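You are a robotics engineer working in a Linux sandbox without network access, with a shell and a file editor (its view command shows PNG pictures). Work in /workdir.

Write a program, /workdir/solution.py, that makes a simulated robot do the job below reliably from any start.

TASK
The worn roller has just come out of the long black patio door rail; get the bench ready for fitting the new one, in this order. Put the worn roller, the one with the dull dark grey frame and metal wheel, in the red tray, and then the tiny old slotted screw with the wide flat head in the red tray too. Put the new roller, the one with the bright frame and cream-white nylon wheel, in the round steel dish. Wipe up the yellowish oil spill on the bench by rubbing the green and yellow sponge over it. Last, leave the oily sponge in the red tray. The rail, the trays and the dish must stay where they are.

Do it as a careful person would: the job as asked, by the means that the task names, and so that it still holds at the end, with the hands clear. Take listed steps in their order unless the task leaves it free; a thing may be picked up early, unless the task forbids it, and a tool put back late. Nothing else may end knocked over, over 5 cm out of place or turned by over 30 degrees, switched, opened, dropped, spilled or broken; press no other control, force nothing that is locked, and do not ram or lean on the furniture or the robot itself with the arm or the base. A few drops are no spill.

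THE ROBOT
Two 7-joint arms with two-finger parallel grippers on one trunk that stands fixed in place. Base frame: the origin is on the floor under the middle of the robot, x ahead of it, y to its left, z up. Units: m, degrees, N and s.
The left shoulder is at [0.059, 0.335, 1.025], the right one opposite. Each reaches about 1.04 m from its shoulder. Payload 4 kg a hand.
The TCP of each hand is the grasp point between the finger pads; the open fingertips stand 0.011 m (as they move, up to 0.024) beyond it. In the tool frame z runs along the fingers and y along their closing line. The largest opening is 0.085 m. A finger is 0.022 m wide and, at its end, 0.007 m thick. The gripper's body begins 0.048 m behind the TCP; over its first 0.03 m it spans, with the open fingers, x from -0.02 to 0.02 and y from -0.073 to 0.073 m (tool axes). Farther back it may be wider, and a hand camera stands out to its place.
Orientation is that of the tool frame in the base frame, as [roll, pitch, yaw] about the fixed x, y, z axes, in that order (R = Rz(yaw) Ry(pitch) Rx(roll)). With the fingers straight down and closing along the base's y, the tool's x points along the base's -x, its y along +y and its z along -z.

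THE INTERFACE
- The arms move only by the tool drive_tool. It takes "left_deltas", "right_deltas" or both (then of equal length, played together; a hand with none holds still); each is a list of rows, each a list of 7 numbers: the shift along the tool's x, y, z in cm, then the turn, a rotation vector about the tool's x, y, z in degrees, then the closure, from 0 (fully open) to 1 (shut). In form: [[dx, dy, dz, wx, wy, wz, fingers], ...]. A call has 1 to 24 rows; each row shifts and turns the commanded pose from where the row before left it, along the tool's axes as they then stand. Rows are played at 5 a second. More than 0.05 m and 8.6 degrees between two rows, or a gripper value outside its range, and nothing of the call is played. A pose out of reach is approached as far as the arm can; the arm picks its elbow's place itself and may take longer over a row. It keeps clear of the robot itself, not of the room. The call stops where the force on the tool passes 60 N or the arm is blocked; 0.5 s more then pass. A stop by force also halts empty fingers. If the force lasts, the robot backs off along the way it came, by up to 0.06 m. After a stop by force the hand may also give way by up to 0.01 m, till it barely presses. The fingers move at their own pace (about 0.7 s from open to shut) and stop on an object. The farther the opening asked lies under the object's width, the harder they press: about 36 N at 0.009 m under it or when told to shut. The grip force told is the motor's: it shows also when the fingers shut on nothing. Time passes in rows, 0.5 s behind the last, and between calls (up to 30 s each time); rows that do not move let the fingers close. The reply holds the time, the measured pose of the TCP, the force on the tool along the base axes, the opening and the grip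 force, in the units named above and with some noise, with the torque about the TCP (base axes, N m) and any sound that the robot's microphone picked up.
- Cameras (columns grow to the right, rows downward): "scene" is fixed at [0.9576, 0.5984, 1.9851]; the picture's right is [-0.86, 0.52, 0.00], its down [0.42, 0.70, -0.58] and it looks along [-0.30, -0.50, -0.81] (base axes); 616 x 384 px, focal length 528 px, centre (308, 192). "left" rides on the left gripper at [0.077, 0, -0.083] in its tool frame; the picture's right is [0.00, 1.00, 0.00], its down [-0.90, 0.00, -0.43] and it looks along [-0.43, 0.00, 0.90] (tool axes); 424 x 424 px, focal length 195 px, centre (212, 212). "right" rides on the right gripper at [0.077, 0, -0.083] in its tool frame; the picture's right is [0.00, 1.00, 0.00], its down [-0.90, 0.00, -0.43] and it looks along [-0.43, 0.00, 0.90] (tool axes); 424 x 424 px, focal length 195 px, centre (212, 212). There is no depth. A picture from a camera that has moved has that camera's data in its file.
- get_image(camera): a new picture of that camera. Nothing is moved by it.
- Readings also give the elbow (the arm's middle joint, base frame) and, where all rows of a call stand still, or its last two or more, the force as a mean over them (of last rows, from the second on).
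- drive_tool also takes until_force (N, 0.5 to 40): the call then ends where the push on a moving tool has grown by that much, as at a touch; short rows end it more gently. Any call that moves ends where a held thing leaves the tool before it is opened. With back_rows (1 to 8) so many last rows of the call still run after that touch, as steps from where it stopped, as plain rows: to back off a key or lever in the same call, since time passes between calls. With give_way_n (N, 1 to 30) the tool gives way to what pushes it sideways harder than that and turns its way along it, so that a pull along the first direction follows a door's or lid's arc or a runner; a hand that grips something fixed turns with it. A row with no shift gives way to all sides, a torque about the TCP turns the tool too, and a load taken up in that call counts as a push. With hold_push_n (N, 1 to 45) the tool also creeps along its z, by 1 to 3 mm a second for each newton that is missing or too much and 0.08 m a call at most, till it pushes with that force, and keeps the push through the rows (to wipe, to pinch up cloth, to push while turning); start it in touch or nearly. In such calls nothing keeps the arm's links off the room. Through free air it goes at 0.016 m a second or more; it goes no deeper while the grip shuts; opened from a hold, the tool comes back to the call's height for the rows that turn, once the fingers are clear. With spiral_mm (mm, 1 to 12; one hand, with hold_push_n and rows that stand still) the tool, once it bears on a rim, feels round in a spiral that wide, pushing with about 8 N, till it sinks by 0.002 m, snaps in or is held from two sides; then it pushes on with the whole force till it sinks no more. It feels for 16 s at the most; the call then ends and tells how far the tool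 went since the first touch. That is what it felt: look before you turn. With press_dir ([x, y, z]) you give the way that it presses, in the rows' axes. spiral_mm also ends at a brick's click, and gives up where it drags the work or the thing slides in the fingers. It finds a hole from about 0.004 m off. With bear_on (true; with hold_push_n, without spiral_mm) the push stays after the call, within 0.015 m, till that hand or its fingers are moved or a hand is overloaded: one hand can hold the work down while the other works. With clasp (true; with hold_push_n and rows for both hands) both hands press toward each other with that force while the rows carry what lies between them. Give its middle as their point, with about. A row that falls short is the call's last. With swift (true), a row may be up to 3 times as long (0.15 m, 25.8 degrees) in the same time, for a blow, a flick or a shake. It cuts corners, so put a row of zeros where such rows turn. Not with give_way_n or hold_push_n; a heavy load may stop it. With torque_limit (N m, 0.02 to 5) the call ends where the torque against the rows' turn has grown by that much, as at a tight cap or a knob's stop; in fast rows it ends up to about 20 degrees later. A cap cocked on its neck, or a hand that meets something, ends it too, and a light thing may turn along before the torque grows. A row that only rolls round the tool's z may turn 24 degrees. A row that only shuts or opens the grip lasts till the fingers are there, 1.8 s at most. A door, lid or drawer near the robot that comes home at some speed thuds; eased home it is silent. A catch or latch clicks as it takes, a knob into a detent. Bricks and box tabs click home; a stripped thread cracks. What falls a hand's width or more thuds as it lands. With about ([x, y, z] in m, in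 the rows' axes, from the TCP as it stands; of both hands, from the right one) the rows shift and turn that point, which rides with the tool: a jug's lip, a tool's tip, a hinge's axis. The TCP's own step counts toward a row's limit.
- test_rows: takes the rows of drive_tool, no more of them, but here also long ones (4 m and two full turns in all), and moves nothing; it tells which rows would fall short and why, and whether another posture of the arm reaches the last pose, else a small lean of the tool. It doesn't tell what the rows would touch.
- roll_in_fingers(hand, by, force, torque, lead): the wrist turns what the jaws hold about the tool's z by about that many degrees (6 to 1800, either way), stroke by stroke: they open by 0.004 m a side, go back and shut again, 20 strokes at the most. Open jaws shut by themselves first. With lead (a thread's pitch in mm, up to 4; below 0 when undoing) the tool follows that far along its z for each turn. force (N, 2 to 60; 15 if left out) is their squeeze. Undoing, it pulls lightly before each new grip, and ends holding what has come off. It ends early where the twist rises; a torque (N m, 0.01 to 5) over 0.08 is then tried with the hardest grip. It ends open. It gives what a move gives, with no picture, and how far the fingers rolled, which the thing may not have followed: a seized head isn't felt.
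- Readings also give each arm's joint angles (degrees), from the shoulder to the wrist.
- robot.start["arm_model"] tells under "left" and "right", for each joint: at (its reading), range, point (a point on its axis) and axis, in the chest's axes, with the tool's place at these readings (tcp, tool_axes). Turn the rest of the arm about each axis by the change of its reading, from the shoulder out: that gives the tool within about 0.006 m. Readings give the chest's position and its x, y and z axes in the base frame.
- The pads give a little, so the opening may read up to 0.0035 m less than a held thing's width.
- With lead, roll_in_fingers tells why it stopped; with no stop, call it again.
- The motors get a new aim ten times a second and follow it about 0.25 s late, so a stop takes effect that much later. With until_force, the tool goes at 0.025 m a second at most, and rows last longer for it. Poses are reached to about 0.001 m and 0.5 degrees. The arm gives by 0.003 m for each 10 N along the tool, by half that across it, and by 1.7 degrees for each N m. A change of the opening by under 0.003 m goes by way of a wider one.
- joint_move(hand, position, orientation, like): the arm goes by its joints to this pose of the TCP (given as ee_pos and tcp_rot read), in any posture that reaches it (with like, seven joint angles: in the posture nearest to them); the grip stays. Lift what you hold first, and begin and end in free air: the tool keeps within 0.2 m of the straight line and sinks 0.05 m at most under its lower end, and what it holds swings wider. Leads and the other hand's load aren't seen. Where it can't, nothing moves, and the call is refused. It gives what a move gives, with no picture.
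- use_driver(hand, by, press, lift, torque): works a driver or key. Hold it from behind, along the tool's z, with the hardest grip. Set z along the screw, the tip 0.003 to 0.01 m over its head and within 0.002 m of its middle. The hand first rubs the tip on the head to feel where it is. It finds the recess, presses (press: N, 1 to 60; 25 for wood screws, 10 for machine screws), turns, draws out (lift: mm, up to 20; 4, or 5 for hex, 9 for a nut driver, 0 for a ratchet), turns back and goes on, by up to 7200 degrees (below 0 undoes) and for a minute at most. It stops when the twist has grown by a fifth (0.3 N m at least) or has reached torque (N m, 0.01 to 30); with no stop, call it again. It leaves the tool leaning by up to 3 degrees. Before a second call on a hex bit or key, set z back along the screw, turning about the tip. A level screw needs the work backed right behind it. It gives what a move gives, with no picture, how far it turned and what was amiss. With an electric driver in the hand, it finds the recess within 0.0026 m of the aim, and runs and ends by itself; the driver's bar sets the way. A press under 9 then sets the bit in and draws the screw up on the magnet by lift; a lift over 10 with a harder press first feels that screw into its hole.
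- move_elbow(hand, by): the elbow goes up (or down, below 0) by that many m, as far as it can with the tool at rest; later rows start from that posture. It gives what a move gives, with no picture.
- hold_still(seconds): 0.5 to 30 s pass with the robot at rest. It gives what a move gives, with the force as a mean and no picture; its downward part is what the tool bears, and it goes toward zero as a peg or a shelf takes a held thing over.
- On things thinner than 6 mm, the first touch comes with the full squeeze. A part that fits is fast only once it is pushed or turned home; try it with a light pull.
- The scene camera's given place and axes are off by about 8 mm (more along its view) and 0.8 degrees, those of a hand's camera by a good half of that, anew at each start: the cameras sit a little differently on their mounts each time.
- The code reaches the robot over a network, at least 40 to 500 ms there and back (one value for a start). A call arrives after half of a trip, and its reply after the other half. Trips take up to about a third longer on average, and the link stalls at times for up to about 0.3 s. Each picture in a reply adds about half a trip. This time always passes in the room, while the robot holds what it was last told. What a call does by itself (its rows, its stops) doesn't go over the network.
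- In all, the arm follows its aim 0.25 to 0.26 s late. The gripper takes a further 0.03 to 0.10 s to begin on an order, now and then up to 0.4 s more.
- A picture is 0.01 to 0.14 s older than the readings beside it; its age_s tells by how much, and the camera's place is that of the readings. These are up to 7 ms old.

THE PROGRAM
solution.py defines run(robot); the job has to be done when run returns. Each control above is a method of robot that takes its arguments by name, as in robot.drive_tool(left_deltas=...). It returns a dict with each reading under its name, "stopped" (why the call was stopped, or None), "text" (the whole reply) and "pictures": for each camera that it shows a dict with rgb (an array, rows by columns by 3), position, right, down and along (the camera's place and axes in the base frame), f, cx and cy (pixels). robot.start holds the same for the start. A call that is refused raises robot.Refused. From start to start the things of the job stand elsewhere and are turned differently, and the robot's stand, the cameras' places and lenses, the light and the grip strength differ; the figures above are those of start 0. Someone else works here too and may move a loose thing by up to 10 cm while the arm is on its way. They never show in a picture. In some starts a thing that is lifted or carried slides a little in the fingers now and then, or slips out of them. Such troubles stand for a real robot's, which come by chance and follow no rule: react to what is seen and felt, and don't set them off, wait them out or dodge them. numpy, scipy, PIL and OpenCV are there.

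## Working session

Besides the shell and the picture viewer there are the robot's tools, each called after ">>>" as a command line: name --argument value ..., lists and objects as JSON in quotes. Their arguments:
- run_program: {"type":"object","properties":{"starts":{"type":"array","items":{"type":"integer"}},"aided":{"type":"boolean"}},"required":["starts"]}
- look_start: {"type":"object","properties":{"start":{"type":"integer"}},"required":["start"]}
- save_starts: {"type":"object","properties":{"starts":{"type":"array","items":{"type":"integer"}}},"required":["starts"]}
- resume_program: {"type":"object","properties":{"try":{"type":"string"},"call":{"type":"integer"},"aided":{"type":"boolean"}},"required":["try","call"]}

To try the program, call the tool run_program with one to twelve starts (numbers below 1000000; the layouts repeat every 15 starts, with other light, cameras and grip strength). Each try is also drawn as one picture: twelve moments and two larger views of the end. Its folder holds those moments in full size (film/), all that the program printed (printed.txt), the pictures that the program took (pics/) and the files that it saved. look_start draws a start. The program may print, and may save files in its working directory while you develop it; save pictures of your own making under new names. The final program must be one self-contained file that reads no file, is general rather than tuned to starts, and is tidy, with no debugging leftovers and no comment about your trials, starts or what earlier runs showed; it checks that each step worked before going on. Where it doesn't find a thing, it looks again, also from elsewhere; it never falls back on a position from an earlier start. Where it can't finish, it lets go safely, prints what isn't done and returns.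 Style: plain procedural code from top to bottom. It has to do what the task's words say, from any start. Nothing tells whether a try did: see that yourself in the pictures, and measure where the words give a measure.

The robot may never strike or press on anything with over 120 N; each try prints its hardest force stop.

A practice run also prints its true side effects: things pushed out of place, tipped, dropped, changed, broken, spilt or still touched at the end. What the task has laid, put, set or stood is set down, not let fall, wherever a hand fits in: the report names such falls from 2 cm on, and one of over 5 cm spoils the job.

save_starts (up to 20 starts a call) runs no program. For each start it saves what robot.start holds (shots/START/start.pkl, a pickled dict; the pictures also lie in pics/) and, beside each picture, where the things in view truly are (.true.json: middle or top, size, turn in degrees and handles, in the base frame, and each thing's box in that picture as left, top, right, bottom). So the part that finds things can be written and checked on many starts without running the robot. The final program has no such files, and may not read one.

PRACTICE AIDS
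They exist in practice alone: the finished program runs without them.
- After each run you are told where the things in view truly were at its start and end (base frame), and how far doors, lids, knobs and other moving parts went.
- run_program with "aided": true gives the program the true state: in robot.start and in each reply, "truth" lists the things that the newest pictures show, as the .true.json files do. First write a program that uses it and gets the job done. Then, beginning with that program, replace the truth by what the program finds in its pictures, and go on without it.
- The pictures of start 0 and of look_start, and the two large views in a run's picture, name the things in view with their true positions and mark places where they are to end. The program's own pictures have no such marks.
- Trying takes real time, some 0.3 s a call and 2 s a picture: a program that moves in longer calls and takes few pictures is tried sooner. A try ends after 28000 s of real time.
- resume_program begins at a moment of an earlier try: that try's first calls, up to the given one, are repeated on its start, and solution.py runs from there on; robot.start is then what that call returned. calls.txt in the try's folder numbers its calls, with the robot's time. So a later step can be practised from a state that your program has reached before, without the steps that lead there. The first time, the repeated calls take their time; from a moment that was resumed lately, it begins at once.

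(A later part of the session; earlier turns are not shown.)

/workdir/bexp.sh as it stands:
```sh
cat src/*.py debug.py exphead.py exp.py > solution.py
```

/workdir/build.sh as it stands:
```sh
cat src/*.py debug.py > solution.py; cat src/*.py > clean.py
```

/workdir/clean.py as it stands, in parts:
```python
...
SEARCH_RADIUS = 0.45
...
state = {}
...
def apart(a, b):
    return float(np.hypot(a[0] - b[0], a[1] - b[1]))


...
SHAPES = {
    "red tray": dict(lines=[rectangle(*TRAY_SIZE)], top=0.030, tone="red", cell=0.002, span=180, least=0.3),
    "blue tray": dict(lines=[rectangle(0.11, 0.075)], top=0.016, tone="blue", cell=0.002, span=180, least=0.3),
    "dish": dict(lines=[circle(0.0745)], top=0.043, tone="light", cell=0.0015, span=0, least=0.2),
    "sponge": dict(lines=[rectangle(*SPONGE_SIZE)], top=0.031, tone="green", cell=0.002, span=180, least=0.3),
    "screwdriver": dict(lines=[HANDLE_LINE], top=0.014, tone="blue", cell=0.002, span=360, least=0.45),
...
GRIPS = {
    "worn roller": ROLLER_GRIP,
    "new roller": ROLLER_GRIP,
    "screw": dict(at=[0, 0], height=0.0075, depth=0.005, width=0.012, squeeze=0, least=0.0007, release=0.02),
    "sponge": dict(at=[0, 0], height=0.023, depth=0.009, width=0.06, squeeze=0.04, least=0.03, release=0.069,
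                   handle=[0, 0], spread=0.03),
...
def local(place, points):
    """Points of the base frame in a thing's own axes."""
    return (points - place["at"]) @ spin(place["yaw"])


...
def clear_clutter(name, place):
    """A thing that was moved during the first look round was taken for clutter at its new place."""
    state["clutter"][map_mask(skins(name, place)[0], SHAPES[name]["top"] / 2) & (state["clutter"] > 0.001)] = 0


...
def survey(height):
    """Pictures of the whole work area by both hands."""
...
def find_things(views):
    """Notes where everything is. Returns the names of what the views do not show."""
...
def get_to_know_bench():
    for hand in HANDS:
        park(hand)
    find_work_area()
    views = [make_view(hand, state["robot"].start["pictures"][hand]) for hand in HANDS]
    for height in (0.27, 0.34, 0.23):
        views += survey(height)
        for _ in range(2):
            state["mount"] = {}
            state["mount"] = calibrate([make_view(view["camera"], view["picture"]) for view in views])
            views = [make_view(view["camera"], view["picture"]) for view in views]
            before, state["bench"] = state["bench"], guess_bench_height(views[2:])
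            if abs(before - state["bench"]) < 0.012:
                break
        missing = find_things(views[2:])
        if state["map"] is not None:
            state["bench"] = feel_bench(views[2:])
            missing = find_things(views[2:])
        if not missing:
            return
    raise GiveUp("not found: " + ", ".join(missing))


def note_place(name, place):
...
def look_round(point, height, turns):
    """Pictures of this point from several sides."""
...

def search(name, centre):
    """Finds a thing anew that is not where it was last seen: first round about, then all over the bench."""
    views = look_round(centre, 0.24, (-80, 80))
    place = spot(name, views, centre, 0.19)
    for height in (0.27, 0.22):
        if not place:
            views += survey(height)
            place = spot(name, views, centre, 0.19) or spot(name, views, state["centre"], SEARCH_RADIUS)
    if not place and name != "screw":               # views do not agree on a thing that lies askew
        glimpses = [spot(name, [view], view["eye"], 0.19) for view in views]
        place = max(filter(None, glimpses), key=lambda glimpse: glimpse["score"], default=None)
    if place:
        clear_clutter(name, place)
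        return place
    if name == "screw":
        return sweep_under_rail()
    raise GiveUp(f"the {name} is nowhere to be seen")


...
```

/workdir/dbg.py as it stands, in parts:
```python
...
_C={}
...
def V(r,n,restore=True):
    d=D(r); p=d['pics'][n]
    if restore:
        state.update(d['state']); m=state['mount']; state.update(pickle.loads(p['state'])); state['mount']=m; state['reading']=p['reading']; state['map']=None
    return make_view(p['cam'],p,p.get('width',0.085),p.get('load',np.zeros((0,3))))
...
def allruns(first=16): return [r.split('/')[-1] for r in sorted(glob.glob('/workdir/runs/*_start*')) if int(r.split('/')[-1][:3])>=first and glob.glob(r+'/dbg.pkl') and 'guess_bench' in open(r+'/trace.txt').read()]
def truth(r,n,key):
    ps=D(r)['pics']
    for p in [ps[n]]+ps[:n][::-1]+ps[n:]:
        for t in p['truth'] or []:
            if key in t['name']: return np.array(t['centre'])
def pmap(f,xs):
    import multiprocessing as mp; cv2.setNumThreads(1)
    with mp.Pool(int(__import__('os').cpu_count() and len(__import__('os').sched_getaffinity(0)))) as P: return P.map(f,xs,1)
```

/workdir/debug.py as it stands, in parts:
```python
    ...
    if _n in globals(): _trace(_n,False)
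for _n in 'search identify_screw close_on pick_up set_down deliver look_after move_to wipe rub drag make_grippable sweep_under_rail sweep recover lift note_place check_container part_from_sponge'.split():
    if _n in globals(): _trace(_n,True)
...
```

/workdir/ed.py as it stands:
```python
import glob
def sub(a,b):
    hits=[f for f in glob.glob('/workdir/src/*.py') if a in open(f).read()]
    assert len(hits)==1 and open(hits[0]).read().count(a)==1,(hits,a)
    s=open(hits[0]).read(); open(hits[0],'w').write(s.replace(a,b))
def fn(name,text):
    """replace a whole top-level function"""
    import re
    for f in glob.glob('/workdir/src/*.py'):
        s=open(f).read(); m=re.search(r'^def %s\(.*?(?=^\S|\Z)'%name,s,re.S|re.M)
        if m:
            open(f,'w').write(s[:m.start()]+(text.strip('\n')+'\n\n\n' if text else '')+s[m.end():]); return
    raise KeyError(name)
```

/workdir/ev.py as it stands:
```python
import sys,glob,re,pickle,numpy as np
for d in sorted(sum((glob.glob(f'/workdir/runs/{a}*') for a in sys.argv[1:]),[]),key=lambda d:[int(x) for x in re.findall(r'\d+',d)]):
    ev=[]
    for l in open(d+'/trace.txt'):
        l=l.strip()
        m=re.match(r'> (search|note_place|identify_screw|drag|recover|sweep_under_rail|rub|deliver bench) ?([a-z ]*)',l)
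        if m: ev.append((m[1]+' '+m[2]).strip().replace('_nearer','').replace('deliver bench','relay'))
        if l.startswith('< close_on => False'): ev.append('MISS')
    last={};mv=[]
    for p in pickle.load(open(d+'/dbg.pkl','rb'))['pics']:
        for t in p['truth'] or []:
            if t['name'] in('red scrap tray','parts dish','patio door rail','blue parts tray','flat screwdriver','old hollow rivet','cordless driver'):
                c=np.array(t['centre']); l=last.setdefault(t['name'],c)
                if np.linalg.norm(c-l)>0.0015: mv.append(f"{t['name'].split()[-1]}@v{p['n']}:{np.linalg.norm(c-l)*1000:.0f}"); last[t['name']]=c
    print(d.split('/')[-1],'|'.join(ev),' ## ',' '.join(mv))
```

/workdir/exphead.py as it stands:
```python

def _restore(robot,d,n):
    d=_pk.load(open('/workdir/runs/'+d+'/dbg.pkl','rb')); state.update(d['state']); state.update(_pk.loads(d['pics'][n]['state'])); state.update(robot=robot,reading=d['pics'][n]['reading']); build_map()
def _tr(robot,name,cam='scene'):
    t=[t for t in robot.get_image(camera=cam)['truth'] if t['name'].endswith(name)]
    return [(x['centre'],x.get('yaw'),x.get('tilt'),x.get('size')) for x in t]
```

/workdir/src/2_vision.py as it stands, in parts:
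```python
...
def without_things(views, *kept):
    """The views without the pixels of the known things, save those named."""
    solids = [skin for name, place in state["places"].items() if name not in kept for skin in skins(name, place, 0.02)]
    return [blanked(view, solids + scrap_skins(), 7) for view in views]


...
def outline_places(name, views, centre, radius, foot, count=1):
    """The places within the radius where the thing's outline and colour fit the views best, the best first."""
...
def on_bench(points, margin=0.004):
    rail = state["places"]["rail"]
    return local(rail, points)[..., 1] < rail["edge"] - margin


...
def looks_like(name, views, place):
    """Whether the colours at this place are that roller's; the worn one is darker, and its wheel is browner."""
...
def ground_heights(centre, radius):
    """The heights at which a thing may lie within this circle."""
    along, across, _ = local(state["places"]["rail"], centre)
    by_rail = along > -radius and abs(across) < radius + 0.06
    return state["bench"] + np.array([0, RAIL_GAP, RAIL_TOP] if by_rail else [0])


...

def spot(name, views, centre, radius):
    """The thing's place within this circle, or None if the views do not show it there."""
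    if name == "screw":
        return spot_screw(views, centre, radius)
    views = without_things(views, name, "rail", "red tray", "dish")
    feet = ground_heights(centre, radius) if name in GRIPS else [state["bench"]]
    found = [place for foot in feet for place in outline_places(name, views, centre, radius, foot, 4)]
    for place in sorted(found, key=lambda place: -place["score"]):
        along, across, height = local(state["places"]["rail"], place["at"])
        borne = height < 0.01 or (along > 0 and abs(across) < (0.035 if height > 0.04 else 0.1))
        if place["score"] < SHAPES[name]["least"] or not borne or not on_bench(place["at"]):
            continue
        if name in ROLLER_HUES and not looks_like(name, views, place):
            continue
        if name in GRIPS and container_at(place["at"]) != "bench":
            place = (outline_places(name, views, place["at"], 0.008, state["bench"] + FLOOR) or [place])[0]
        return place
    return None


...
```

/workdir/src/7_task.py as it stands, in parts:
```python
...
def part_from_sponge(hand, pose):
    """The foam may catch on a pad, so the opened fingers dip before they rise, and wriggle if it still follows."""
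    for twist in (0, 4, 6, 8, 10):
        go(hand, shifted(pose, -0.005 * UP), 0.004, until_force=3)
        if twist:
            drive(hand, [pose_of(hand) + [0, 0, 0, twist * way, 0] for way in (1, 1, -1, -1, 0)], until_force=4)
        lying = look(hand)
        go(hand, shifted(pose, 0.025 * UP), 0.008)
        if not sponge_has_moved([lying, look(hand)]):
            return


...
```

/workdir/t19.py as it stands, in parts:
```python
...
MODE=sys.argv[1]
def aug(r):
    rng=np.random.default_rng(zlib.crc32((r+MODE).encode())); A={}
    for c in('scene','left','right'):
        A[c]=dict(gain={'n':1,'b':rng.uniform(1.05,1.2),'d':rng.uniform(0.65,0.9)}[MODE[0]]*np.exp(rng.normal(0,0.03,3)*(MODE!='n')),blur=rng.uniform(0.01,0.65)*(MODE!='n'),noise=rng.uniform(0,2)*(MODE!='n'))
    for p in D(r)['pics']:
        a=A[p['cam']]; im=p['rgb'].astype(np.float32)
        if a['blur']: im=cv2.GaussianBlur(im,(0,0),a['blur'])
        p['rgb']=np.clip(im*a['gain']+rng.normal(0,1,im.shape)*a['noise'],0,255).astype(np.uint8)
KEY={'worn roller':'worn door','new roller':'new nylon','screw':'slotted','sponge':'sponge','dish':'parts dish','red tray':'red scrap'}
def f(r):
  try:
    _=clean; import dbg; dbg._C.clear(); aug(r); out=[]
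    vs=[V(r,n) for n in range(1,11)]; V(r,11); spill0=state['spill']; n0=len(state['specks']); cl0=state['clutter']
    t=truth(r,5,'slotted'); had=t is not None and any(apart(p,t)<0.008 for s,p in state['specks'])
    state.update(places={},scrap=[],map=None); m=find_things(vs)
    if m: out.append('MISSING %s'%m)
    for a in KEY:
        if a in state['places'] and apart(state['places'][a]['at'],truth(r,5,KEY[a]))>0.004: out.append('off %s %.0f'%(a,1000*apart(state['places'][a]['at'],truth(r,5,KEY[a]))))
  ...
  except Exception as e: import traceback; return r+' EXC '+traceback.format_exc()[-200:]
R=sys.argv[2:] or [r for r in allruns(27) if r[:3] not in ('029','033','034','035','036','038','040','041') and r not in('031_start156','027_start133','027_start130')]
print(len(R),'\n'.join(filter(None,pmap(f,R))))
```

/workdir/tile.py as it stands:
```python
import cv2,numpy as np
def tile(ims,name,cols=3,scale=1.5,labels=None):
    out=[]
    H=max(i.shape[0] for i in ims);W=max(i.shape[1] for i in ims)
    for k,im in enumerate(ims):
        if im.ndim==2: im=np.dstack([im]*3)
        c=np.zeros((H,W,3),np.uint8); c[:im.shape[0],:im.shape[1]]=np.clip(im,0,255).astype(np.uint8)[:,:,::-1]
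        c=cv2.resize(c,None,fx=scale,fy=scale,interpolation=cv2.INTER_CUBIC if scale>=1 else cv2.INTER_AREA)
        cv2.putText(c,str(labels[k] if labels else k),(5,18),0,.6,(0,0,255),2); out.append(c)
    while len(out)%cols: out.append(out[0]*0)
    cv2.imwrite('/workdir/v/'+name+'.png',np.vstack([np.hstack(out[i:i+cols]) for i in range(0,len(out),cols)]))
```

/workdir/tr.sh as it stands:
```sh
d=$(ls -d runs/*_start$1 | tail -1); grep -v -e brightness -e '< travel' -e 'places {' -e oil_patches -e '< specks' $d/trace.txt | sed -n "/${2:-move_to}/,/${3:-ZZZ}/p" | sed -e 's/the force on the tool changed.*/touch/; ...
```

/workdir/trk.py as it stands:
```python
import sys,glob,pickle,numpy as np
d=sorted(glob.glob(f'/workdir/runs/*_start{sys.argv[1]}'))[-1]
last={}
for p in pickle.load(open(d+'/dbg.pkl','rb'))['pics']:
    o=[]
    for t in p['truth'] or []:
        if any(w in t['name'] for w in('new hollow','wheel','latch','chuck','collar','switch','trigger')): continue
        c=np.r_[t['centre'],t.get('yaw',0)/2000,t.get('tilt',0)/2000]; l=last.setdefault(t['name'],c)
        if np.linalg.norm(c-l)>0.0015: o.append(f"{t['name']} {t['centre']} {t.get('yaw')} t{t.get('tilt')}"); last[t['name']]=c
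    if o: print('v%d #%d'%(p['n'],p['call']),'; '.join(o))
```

View /workdir/v/o1.png

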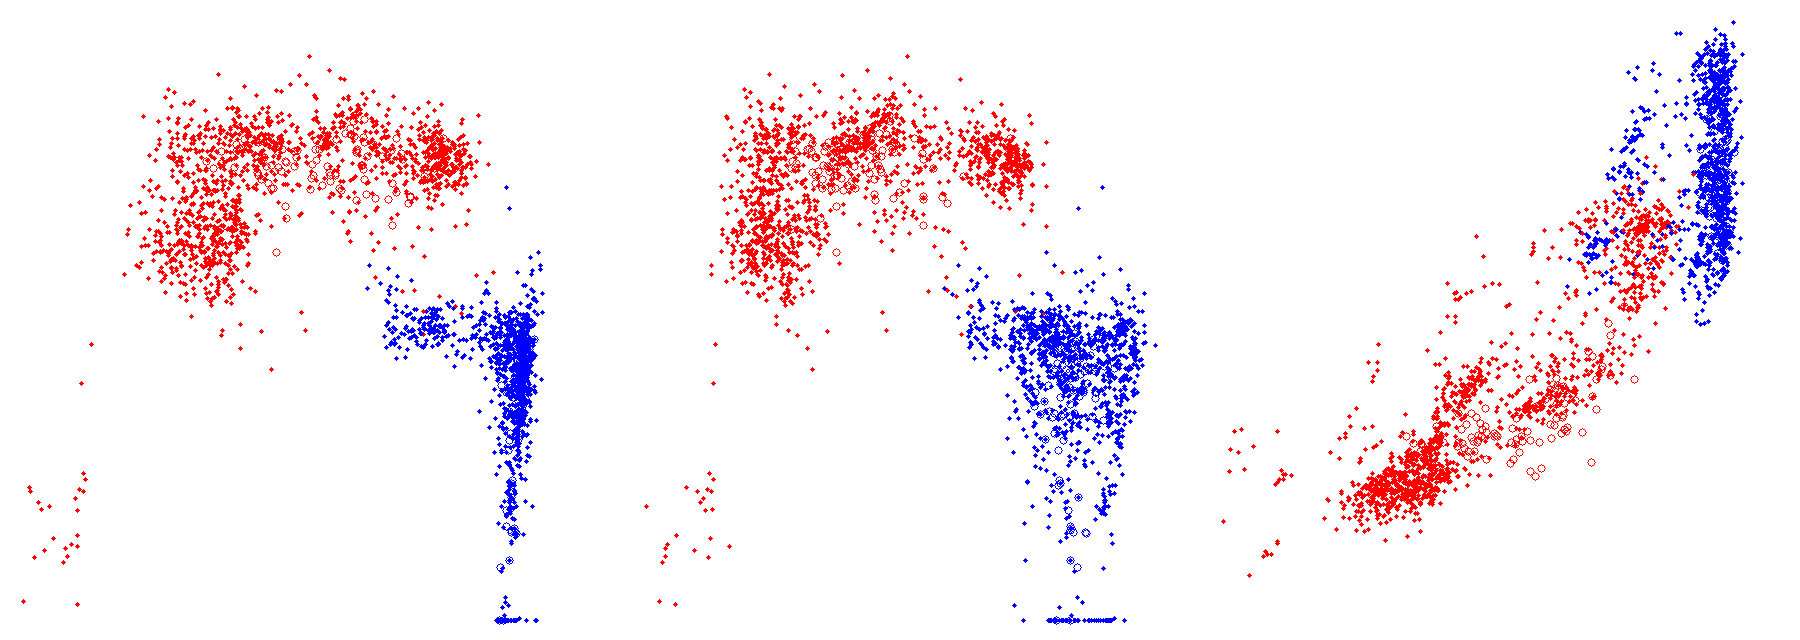

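```bash
cd /workdir; echo "    import resource; print('peak MB',resource.getrusage(0).ru_maxrss//1024)" >> t30.py; python t30.py | sed 's/np.float64//g; s/\(\.[0-9][0-9][0-9]\)[0-9]*/\1/g'
```

```text
{'right': array([ 0.001, -0.002,  0.003,  0.014 ,  0.000, -0.008]), 'left': array([-0.003, -0.002 ,  0.008,  0.003,  0.005, -0.003])}
[]
{'at': array([0.567, 0.131, 0.911]), 'side': 1, 'score': (0.289), 'yaw': (-70.135)} [[-0.879, -0.039, -0.0], [-0.330, 0.050, 0.159]]
{'at': array([0.553, 0.130, 0.911]), 'side': -1, 'score': (0.152), 'yaw': (-74.538)} [[-0.660, 0.019, 0.059], [-0.75, 0.009, 0.070]]
{'at': array([0.567, 0.131, 0.911]), 'side': 1, 'score': (0.296), 'yaw': (-69.821)} [[-0.870, -0.039, -0.0], [-0.340, 0.050, 0.159]]
{'at': array([ 0.919 , -0.329,  0.911]), 'side': 1, 'score': (0.271), 'yaw': (-91.403)} [[-0.239, 0.170, 0.25], [-0.129, 0.009, 0.009]]
{'at': array([0.519, 0.362, 0.911]), 'side': 1, 'score': (0.257), 'yaw': (89.997)} [[-0.180, 0.0, 0.009], [-0.629, 0.019, 0.059]]
{'at': array([ 0.975, -0.108,  0.911]), 'side': 1, 'score': (0.255), 'yaw': (122.213)} [[0.0, 0.0, 0.0], [-0.0, 0.0, 0.029]]
3 {'at': array([0.582 , 0.117, 0.911]), 'side': 1, 'score': (0.136), 'yaw': (94.578)} [[-1.473  0.009  0.028]
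 [-1.329  0.018  0.018]]
4 {'at': array([0.567, 0.134, 0.911]), 'side': 1, 'score': (0.375), 'yaw': (-68.322)} [[-0.775 -0.032  0.007]
 [-0.169  0.055  0.152]]
5 {'at': array([0.567, 0.131 , 0.911]), 'side': 1, 'score': (0.342), 'yaw': (-70.745)} [[-0.537 -0.036 -0.001]
 [-0.199   0.073  0.168]]
6 {'at': array([0.566, 0.131, 0.911]), 'side': 1, 'score': (0.232), 'yaw': (-68.855)} [[-1.183 -0.083 -0.051]
 [-0.961  0.009   0.130]]
8 {'at': array([0.566 , 0.134, 0.911]), 'side': 1, 'score': (0.267), 'yaw': (-69.112)} [[-1.254 -0.066  0.006]
 [-0.989  0.038   0.183]]
9 {'at': array([0.562, 0.117, 0.911]), 'side': 1, 'score': (0.082), 'yaw': (51.587)} None
peak MB 312
```

View /workdir/v/o1.png

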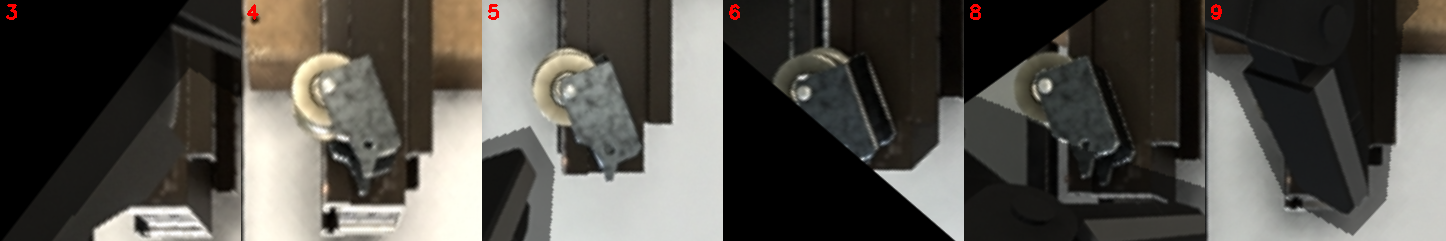

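```bash
cd /workdir; cat > t31.py <<'E'
import sys; MODE=sys.argv[1]
src=open('t19.py').read().split("def f(r):")[0]; exec(src)
def f(r):
    import dbg; dbg._C.clear(); aug(r)
    vs=[V(r,n) for n in range(1,11)]; V(r,11); out=[r]
    state.update(places={},scrap=[],map=None); find_things(vs)
    for name in ('worn roller','new roller'):
        state['places'].pop(name,None)
    for name in ('worn roller','new roller'):
        t=truth(r,5,KEY[name]); least=SHAPES[name]['least']
        cv=without_things(vs,name,'rail','red tray','dish')
        found=[p for foot in ground_heights(state['centre'],0.45) for p in outline_places(name,cv,state['centre'],0.45,foot,8)]
        rows=[]
        for p in sorted(found,key=lambda p:-p['score']):
            along,across,height=local(state['places']['rail'],p['at'])
            borne=height<0.01 or (along>0 and abs(across)<(0.035 if height>0.04 else 0.1))
            if borne and on_bench(p['at']): rows.append((round(p['score'],3),apart(p['at'],t)<0.006,bool(looks_like(name,cv,p))))
        ok=[x for x in rows if x[2]]
        out.append((next((x for x in rows if x[1]),None),next((k for k,x in enumerate(ok) if x[1]),-1),next((x[0] for x in ok if not x[1]),0)))
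    return out
R=[r for r in allruns(27) if r[:3] not in ('029','033','034','035','036','038','040','041') and r not in('031_start156','027_start133','027_start130')]
O=pmap(f,R)
for k in (1,2):
    s=np.array([o[k][0][0] if o[k][0] else 0 for o in O]); print('true',np.percentile(s,[0,3,10,50]),'false',np.percentile([o[k][2] for o in O],[50,90,97,100]))
    for o in O:
        if o[k][1]!=0 or o[k][0][0]<0.3: print('  ',o[0],str(o[k]).replace('np.float64',''))
E
time python t31.py n
```

```text
Still running in the background as job /tmp/bash_jobs.1000/a1d6f0b6ec90 (pid 21654).
```

```bash
cd /workdir; time python t31.py b
```

```text
Still running in the background as job /tmp/bash_jobs.1000/a51628fe6df8 (pid 21680).
```

```bash
cd /workdir; cat /tmp/bash_jobs.1000/a1d6f0b6ec90/stdout; while [ ! -f /tmp/bash_jobs.1000/a51628fe6df8/rc ]; do sleep 5; done; cat /tmp/bash_jobs.1000/a51628fe6df8/stdout
```

```text
true [0.273  0.283  0.2992 0.337 ] false [0.    0.    0.    0.236]
   027_start121 (((0.29), True, True), 0, 0)
   028_start140 (((0.288), True, True), 0, 0)
   030_start147 (((0.299), True, True), 0, 0)
   032_start152 (((0.273), True, True), 0, 0)
   032_start155 (((0.277), True, True), 0, 0)
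   039_start454193 (((0.282), True, True), 0, 0)
   039_start551101 (((0.292), True, True), 0, 0)
   042_start308 (((0.288), True, True), 0, 0)
true [0.299  0.3068 0.3258 0.38  ] false [0.     0.2398 0.2544 0.261 ]
   028_start136 (((0.299), True, True), 0, 0)
true [0.276  0.2865 0.2998 0.337 ] false [0.    0.    0.    0.251]
   027_start121 (((0.293), True, True), 0, 0)
   028_start140 (((0.292), True, True), 0, 0)
   030_start147 (((0.299), True, True), 0, 0)
   032_start152 (((0.276), True, True), 0, 0)
   032_start155 (((0.284), True, True), 0, 0)
   039_start454193 (((0.286), True, True), 0, 0)
   039_start551101 (((0.292), True, True), 0, 0)
   042_start308 (((0.289), True, True), 0, 0)
true [0.27   0.2872 0.31   0.37  ] false [0.     0.2384 0.2538 0.259 ]
   031_start178 (((0.27), True, True), 0, (0.226))
   039_start328504 (((0.275), True, True), 0, (0.226))
   039_start761113 (((0.284), True, True), 0, (0.227))
```

```bash
cd /workdir; cat > /tmp/e.py <<'E'
import sys; sys.path.insert(0,'/workdir')
from ed import *
sub('def spot(name, views, centre, radius):','def spot(name, views, centre, radius, leniency=0.0):')
sub('''if place["score"] < SHAPES[name]["least"] or not borne''','''if place["score"] < SHAPES[name]["least"] - leniency or not borne''')
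sub('''            missing = find_things(views[2:])
        if not missing:
''','''            missing = find_things(views[2:])
            for name in set(missing) & set(GRIPS):
                place = look_closer(name, views[2:])
                if place:
                    state["places"][name] = place
                    clear_clutter(name, place)
                    missing.remove(name)
        if not missing:
''')
sub('''def search(name, centre):''','''def look_closer(name, views):
    """Takes a close look at the likeliest place of a thing that the views do not show for sure."""
    guess = spot(name, views, state["centre"], SEARCH_RADIUS, 0.07)
    if not guess:
        return None
    close_views = look_round(guess["at"], 0.18 + guess["at"][2] - state["bench"], (-30, 30))
    return spot(name, close_views, guess["at"], 0.05)


def search(name, centre):''')
sub('''    place = spot(name, views, centre, 0.19)
    for height in (0.27, 0.22):
        if not place:
            views += survey(height)
            place = spot(name, views, centre, 0.19) or spot(name, views, state["centre"], SEARCH_RADIUS)
''','''    place = spot(name, views, centre, 0.19)
    for height in (0.27, 0.22):
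        if not place:
            views += survey(height)
            place = (spot(name, views, centre, 0.19) or spot(name, views, state["centre"], SEARCH_RADIUS)
                     or look_closer(name, views))
''')
E
python /tmp/e.py; sed -i "s/'search identify_screw/'look_closer search identify_screw/" debug.py; sh build.sh; python ev.py 042 2>&1 | cut -c1-260; grep -c 'sponge_has_moved.*True' runs/042*/trace.txt; grep -A3 'part_from_sponge [lr]' runs/042*/trace.txt | grep drive | cut -c1-170
```

```text
042_start301 identify_screw|rub left  ##  
042_start305 identify_screw|rub left  ##  
042_start308 identify_screw|note_place dish|rub left  ##  
042_start309 identify_screw|rub left  ##  
042_start311 identify_screw|rub left  ##  
Traceback (most recent call last):
  File "/workdir/ev.py", line 10, in <module>
    for p in pickle.load(open(d+'/dbg.pkl','rb'))['pics']:
                         ~~~~^^^^^^^^^^^^^^^^^^^
FileNotFoundError: [Errno 2] No such file or directory: '/workdir/runs/042_start314/dbg.pkl'
runs/042_start301/trace.txt:0
runs/042_start305/trace.txt:0
runs/042_start308/trace.txt:0
runs/042_start309/trace.txt:0
runs/042_start311/trace.txt:0
runs/042_start314/trace.txt:0
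runs/042_start316/trace.txt:2
runs/042_start318/trace.txt:0
runs/042_start329/trace.txt:0
runs/042_start331/trace.txt:0
runs/042_start542399/trace.txt:0
runs/042_start551101/trace.txt:0
runs/042_start301/trace.txt-        #129 drive left 2 until_force=3 t 440.8 [0.3793, 0.7254, 0.8986] F [0.5, -0.3, -0.9] w 0.0693 g 0.0 
runs/042_start301/trace.txt-        #131 drive left 4  t 443.3 [0.3791, 0.7247, 0.93] F [-0.2, -0.3, -0.2] w 0.0693 g 0.1 
runs/042_start305/trace.txt-        #137 drive left 2 until_force=3 t 422.1 [0.7278, 0.1959, 0.9013] F [0.1, 0.2, 0.8] w 0.0686 g 0.1 
runs/042_start305/trace.txt-        #139 drive left 4  t 424.2 [0.726, 0.1953, 0.9308] F [0.0, 0.7, -0.7] w 0.0686 g 0.0 
runs/042_start308/trace.txt-        #134 drive left 2 until_force=3 t 335.2 [0.7262, 0.2931, 0.9025] F [0.7, 1.2, 0.0] w 0.0696 g 0.1 
runs/042_start308/trace.txt-        #136 drive left 4  t 336.8 [0.7264, 0.2927, 0.9311] F [-0.9, 0.1, 0.2] w 0.0696 g 0.1 
runs/042_start309/trace.txt-        #132 drive left 2 until_force=3 t 420.1 [0.7245, 0.2441, 0.8989] F [-0.1, 0.7, -0.3] w 0.0693 g 0.1 
runs/042_start309/trace.txt-        #134 drive left 4  t 422.5 [0.7231, 0.2424, 0.9306] F [0.2, 0.1, 0.7] w 0.0693 g 0.0 
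runs/042_start311/trace.txt-        #132 drive left 2 until_force=3 t 402.2 [0.6722, 0.1927, 0.9004] F [0.1, 0.1, -0.2] w 0.069 g 0.2 
runs/042_start311/trace.txt-        #134 drive left 4  t 404.2 [0.673, 0.1926, 0.9316] F [0.4, 0.9, -0.3] w 0.069 g 0.1 
runs/042_start316/trace.txt-        #130 drive left 2 until_force=3 t 407.1 [0.3827, 0.7272, 0.8979] F [0.2, -0.5, -0.2] w 0.0697 g 0.6 
runs/042_start316/trace.txt-        #132 drive left 4  t 409.5 [0.3834, 0.7286, 0.928] F [1.0, 0.4, 0.3] w 0.0697 g 0.0 
runs/042_start318/trace.txt-        #136 drive left 2 until_force=3 t 395.3 [0.7243, 0.1911, 0.9] F [0.3, 0.0, -0.6] w 0.0693 g 0.2 
runs/042_start318/trace.txt-        #138 drive left 4  t 397.7 [0.7228, 0.1911, 0.9308] F [0.1, 1.3, 0.5] w 0.0693 g 0.1 
runs/042_start329/trace.txt-        #149 drive left 2 until_force=3 t 426.3 [0.7739, 0.2436, 0.9009] F [0.3, 0.4, 0.1] w 0.069 g 0.9 
runs/042_start329/trace.txt-        #151 drive left 4  t 428.1 [0.7737, 0.2447, 0.9313] F [0.2, -0.3, 0.3] w 0.069 g 0.0 
runs/042_start331/trace.txt-        #125 drive left 2 until_force=3 t 443.1 [0.3785, 0.724, 0.8992] F [-0.3, 0.2, 0.5] w 0.0695 g 0.1 
runs/042_start331/trace.txt-        #127 drive left 4  t 445.4 [0.3799, 0.7229, 0.9297] F [-0.7, -0.2, 0.6] w 0.0695 g 0.1 
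runs/042_start542399/trace.txt-        #154 drive left 2 until_force=3 t 450.0 [0.784, 0.2429, 0.8979] F [-0.5, 0.9, 0.2] w 0.0692 g 0.1 
runs/042_start542399/trace.txt-        #156 drive left 4  t 451.9 [0.7856, 0.2444, 0.9292] F [-0.1, -1.7, -0.4] w 0.0695 g 0.0 
runs/042_start551101/trace.txt-        #133 drive left 2 until_force=3 t 409.1 [0.3792, 0.7262, 0.8989] F [1.1, -0.7, 0.3] w 0.0696 g 0.2 
runs/042_start551101/trace.txt-        #135 drive left 4  t 411.3 [0.3795, 0.7254, 0.9275] F [0.4, 0.0, 0.2] w 0.0696 g 0.0 
```

```bash
cd /workdir; sh tr.sh 316 'move_to sponge' 'look_after' | grep -v spot | tail -28; python trk.py 316 | tail; python dbg.py 316 29 30 31 32 33 34 35 28
```

```text
 #125 left 1 uf=6 t 395.4 [0.3818, 0.7284, 0.9449] F [-0.8, 0.0, -0.3] w 0.0409 g 5.8 
 #126 left 7 uf=4 t 397.8 [0.381, 0.7287, 0.9104] F [0.0, 0.1, 0.2] w 0.0409 g 6.5 
 #127 left 8 uf=3 t 400.2 [0.3831, 0.7281, 0.9028] F [-0.5, 0.3, 2.9] w 0.0414 g 6.8  row 7 : touch
 #128 left 1 t 403.7 [0.3827, 0.7287, 0.9033] F [0.2, -0.6, 1.9] w 0.0414 g 6.3 
 #129 left 5 t 405.8 [0.3829, 0.7286, 0.9028] F [0.0, 0.0, -0.1] w 0.0697 g 0.1 
 > part_from_sponge left [ 0.3831 0.7281 0.9028 45.1 0.2 ]
 #130 left 2 uf=3 t 407.1 [0.3827, 0.7272, 0.8979] F [0.2, -0.5, -0.2] w 0.0697 g 0.6 
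 #131 pic v29 left
 #132 left 4 t 409.5 [0.3834, 0.7286, 0.928] F [1.0, 0.4, 0.3] w 0.0697 g 0.0 
 #133 pic v30 left
 < sponge_has_moved [v29,v30] => True 
 #134 left 8 uf=3 t 412.8 [0.3824, 0.7276, 0.8968] F [-0.6, 0.8, 0.7] w 0.0697 g 0.2 
 #135 left 5 uf=4 t 414.8 [0.3824, 0.7282, 0.8979] F [1.1, -0.2, -0.6] w 0.0697 g 0.2 
 #136 pic v31 left
 #137 left 4 t 417.1 [0.383, 0.7279, 0.9275] F [0.0, 0.1, -0.9] w 0.0697 g 0.1 
 #138 pic v32 left
 < sponge_has_moved [v31,v32] => True 
 #139 left 8 uf=3 t 420.3 [0.3836, 0.7279, 0.8979] F [-0.5, -0.1, -0.7] w 0.0697 g 0.0 
 #140 left 6 uf=4 t 422.4 [0.384, 0.7277, 0.8981] F [0.3, 0.3, -0.6] w 0.0697 g 0.3 
 #141 pic v33 left
 #142 left 4 t 427.1 [0.3831, 0.7283, 0.9287] F [0.1, -0.3, 0.0] w 0.0697 g 0.1 
 #143 pic v34 left
 < sponge_has_moved [v33,v34] => False 
 < part_from_sponge => None (199.7s)
 #144 left 3 t 429.2 [0.3826, 0.7286, 0.9632] F [0.3, -0.5, -0.2] w 0.0697 g 0.0 
 < set_down => None (366.8s)
 < deliver => None (412.2s)
 > look_after sponge
v20 #78 old slotted screw [0.435, 0.72, 0.872] -139.0 t0
v23 #94 new nylon roller [0.466, 0.296, 0.942] -19.0 t1
v24 #101 new nylon roller [0.536, 0.275, 0.871] -1.0 t0
v27 #121 sponge [0.432, 0.492, 0.945] None tNone
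v28 #123 sponge [0.318, 0.687, 0.946] None tNone
v29 #131 worn door roller [0.421, 0.685, 0.871] 16.0 t0; sponge [0.38, 0.728, 0.88] None tNone
v30 #133 sponge [0.378, 0.733, 0.89] None tNone
v31 #136 sponge [0.379, 0.727, 0.88] None tNone
v32 #138 sponge [0.379, 0.729, 0.897] None tNone
v33 #141 sponge [0.381, 0.728, 0.88] None tNone
```

View /workdir/v/o1.png

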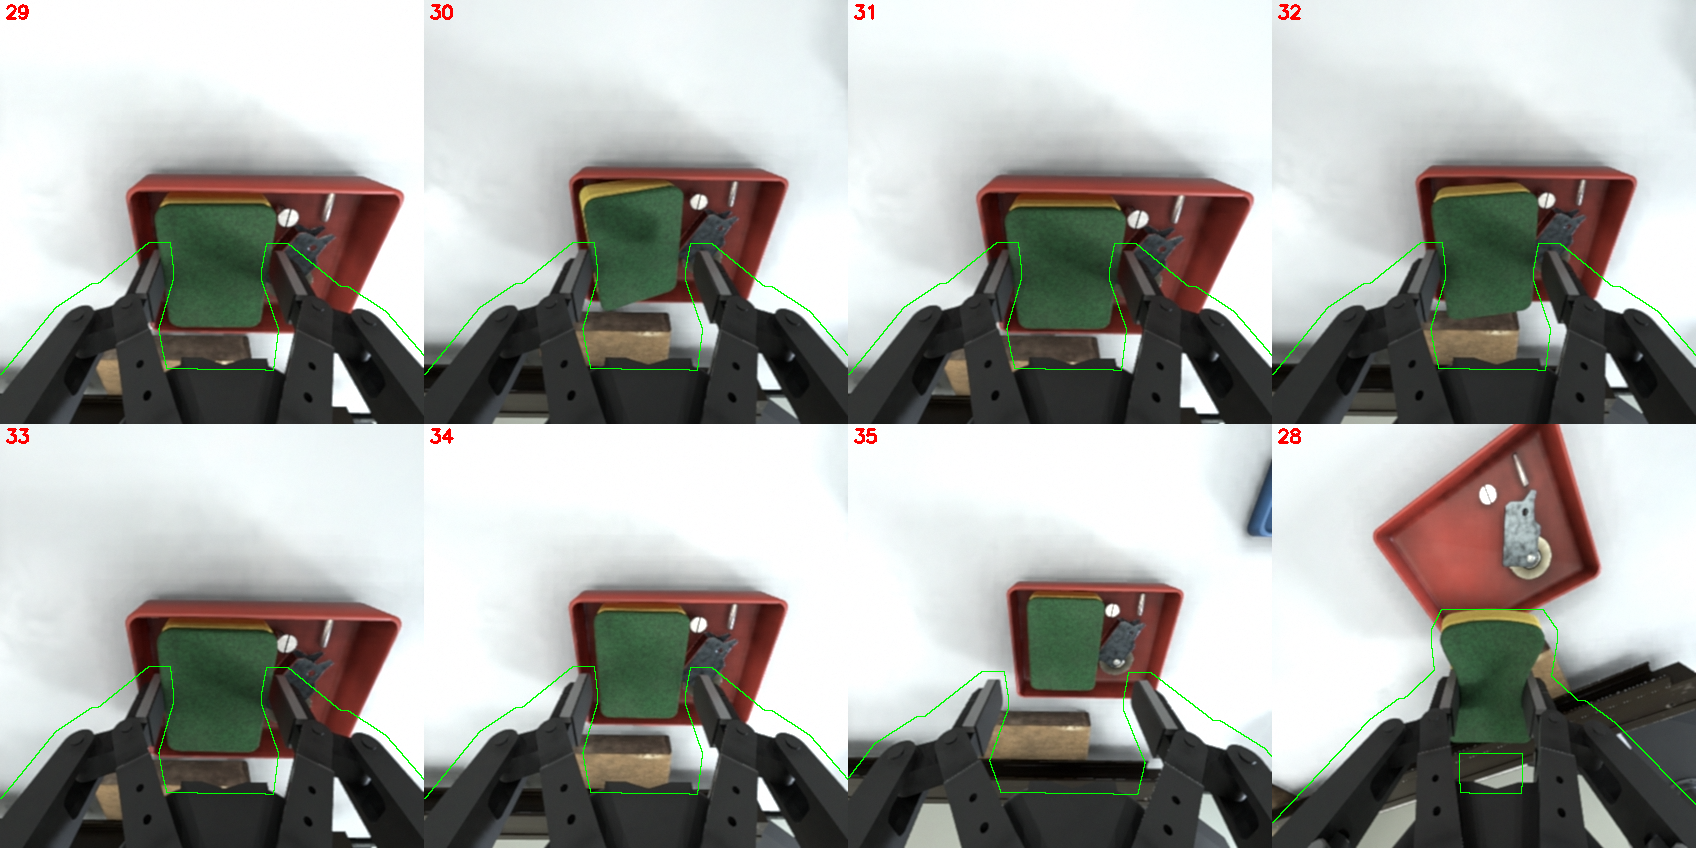

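```bash
cd /workdir; python - <<'E'
from ed import *
sub("for twist in (0, 4, 6, 8, 10):","for twist in (0, 6, 6, 8, 8, 10, 10):")
E
sh build.sh; cat > exp.py <<'E'
_spot=spot
def spot(name,views,centre,radius,leniency=0.0):
    if 'roller' in name and radius==SEARCH_RADIUS and not leniency: return None
    return _spot(name,views,centre,radius,leniency)
_run0=_run
def _run(robot):
    _run0(robot)
    import resource; print('peak MB',resource.getrusage(0).ru_maxrss//1024)
E
sh bexp.sh
```

```text
(no output)
```

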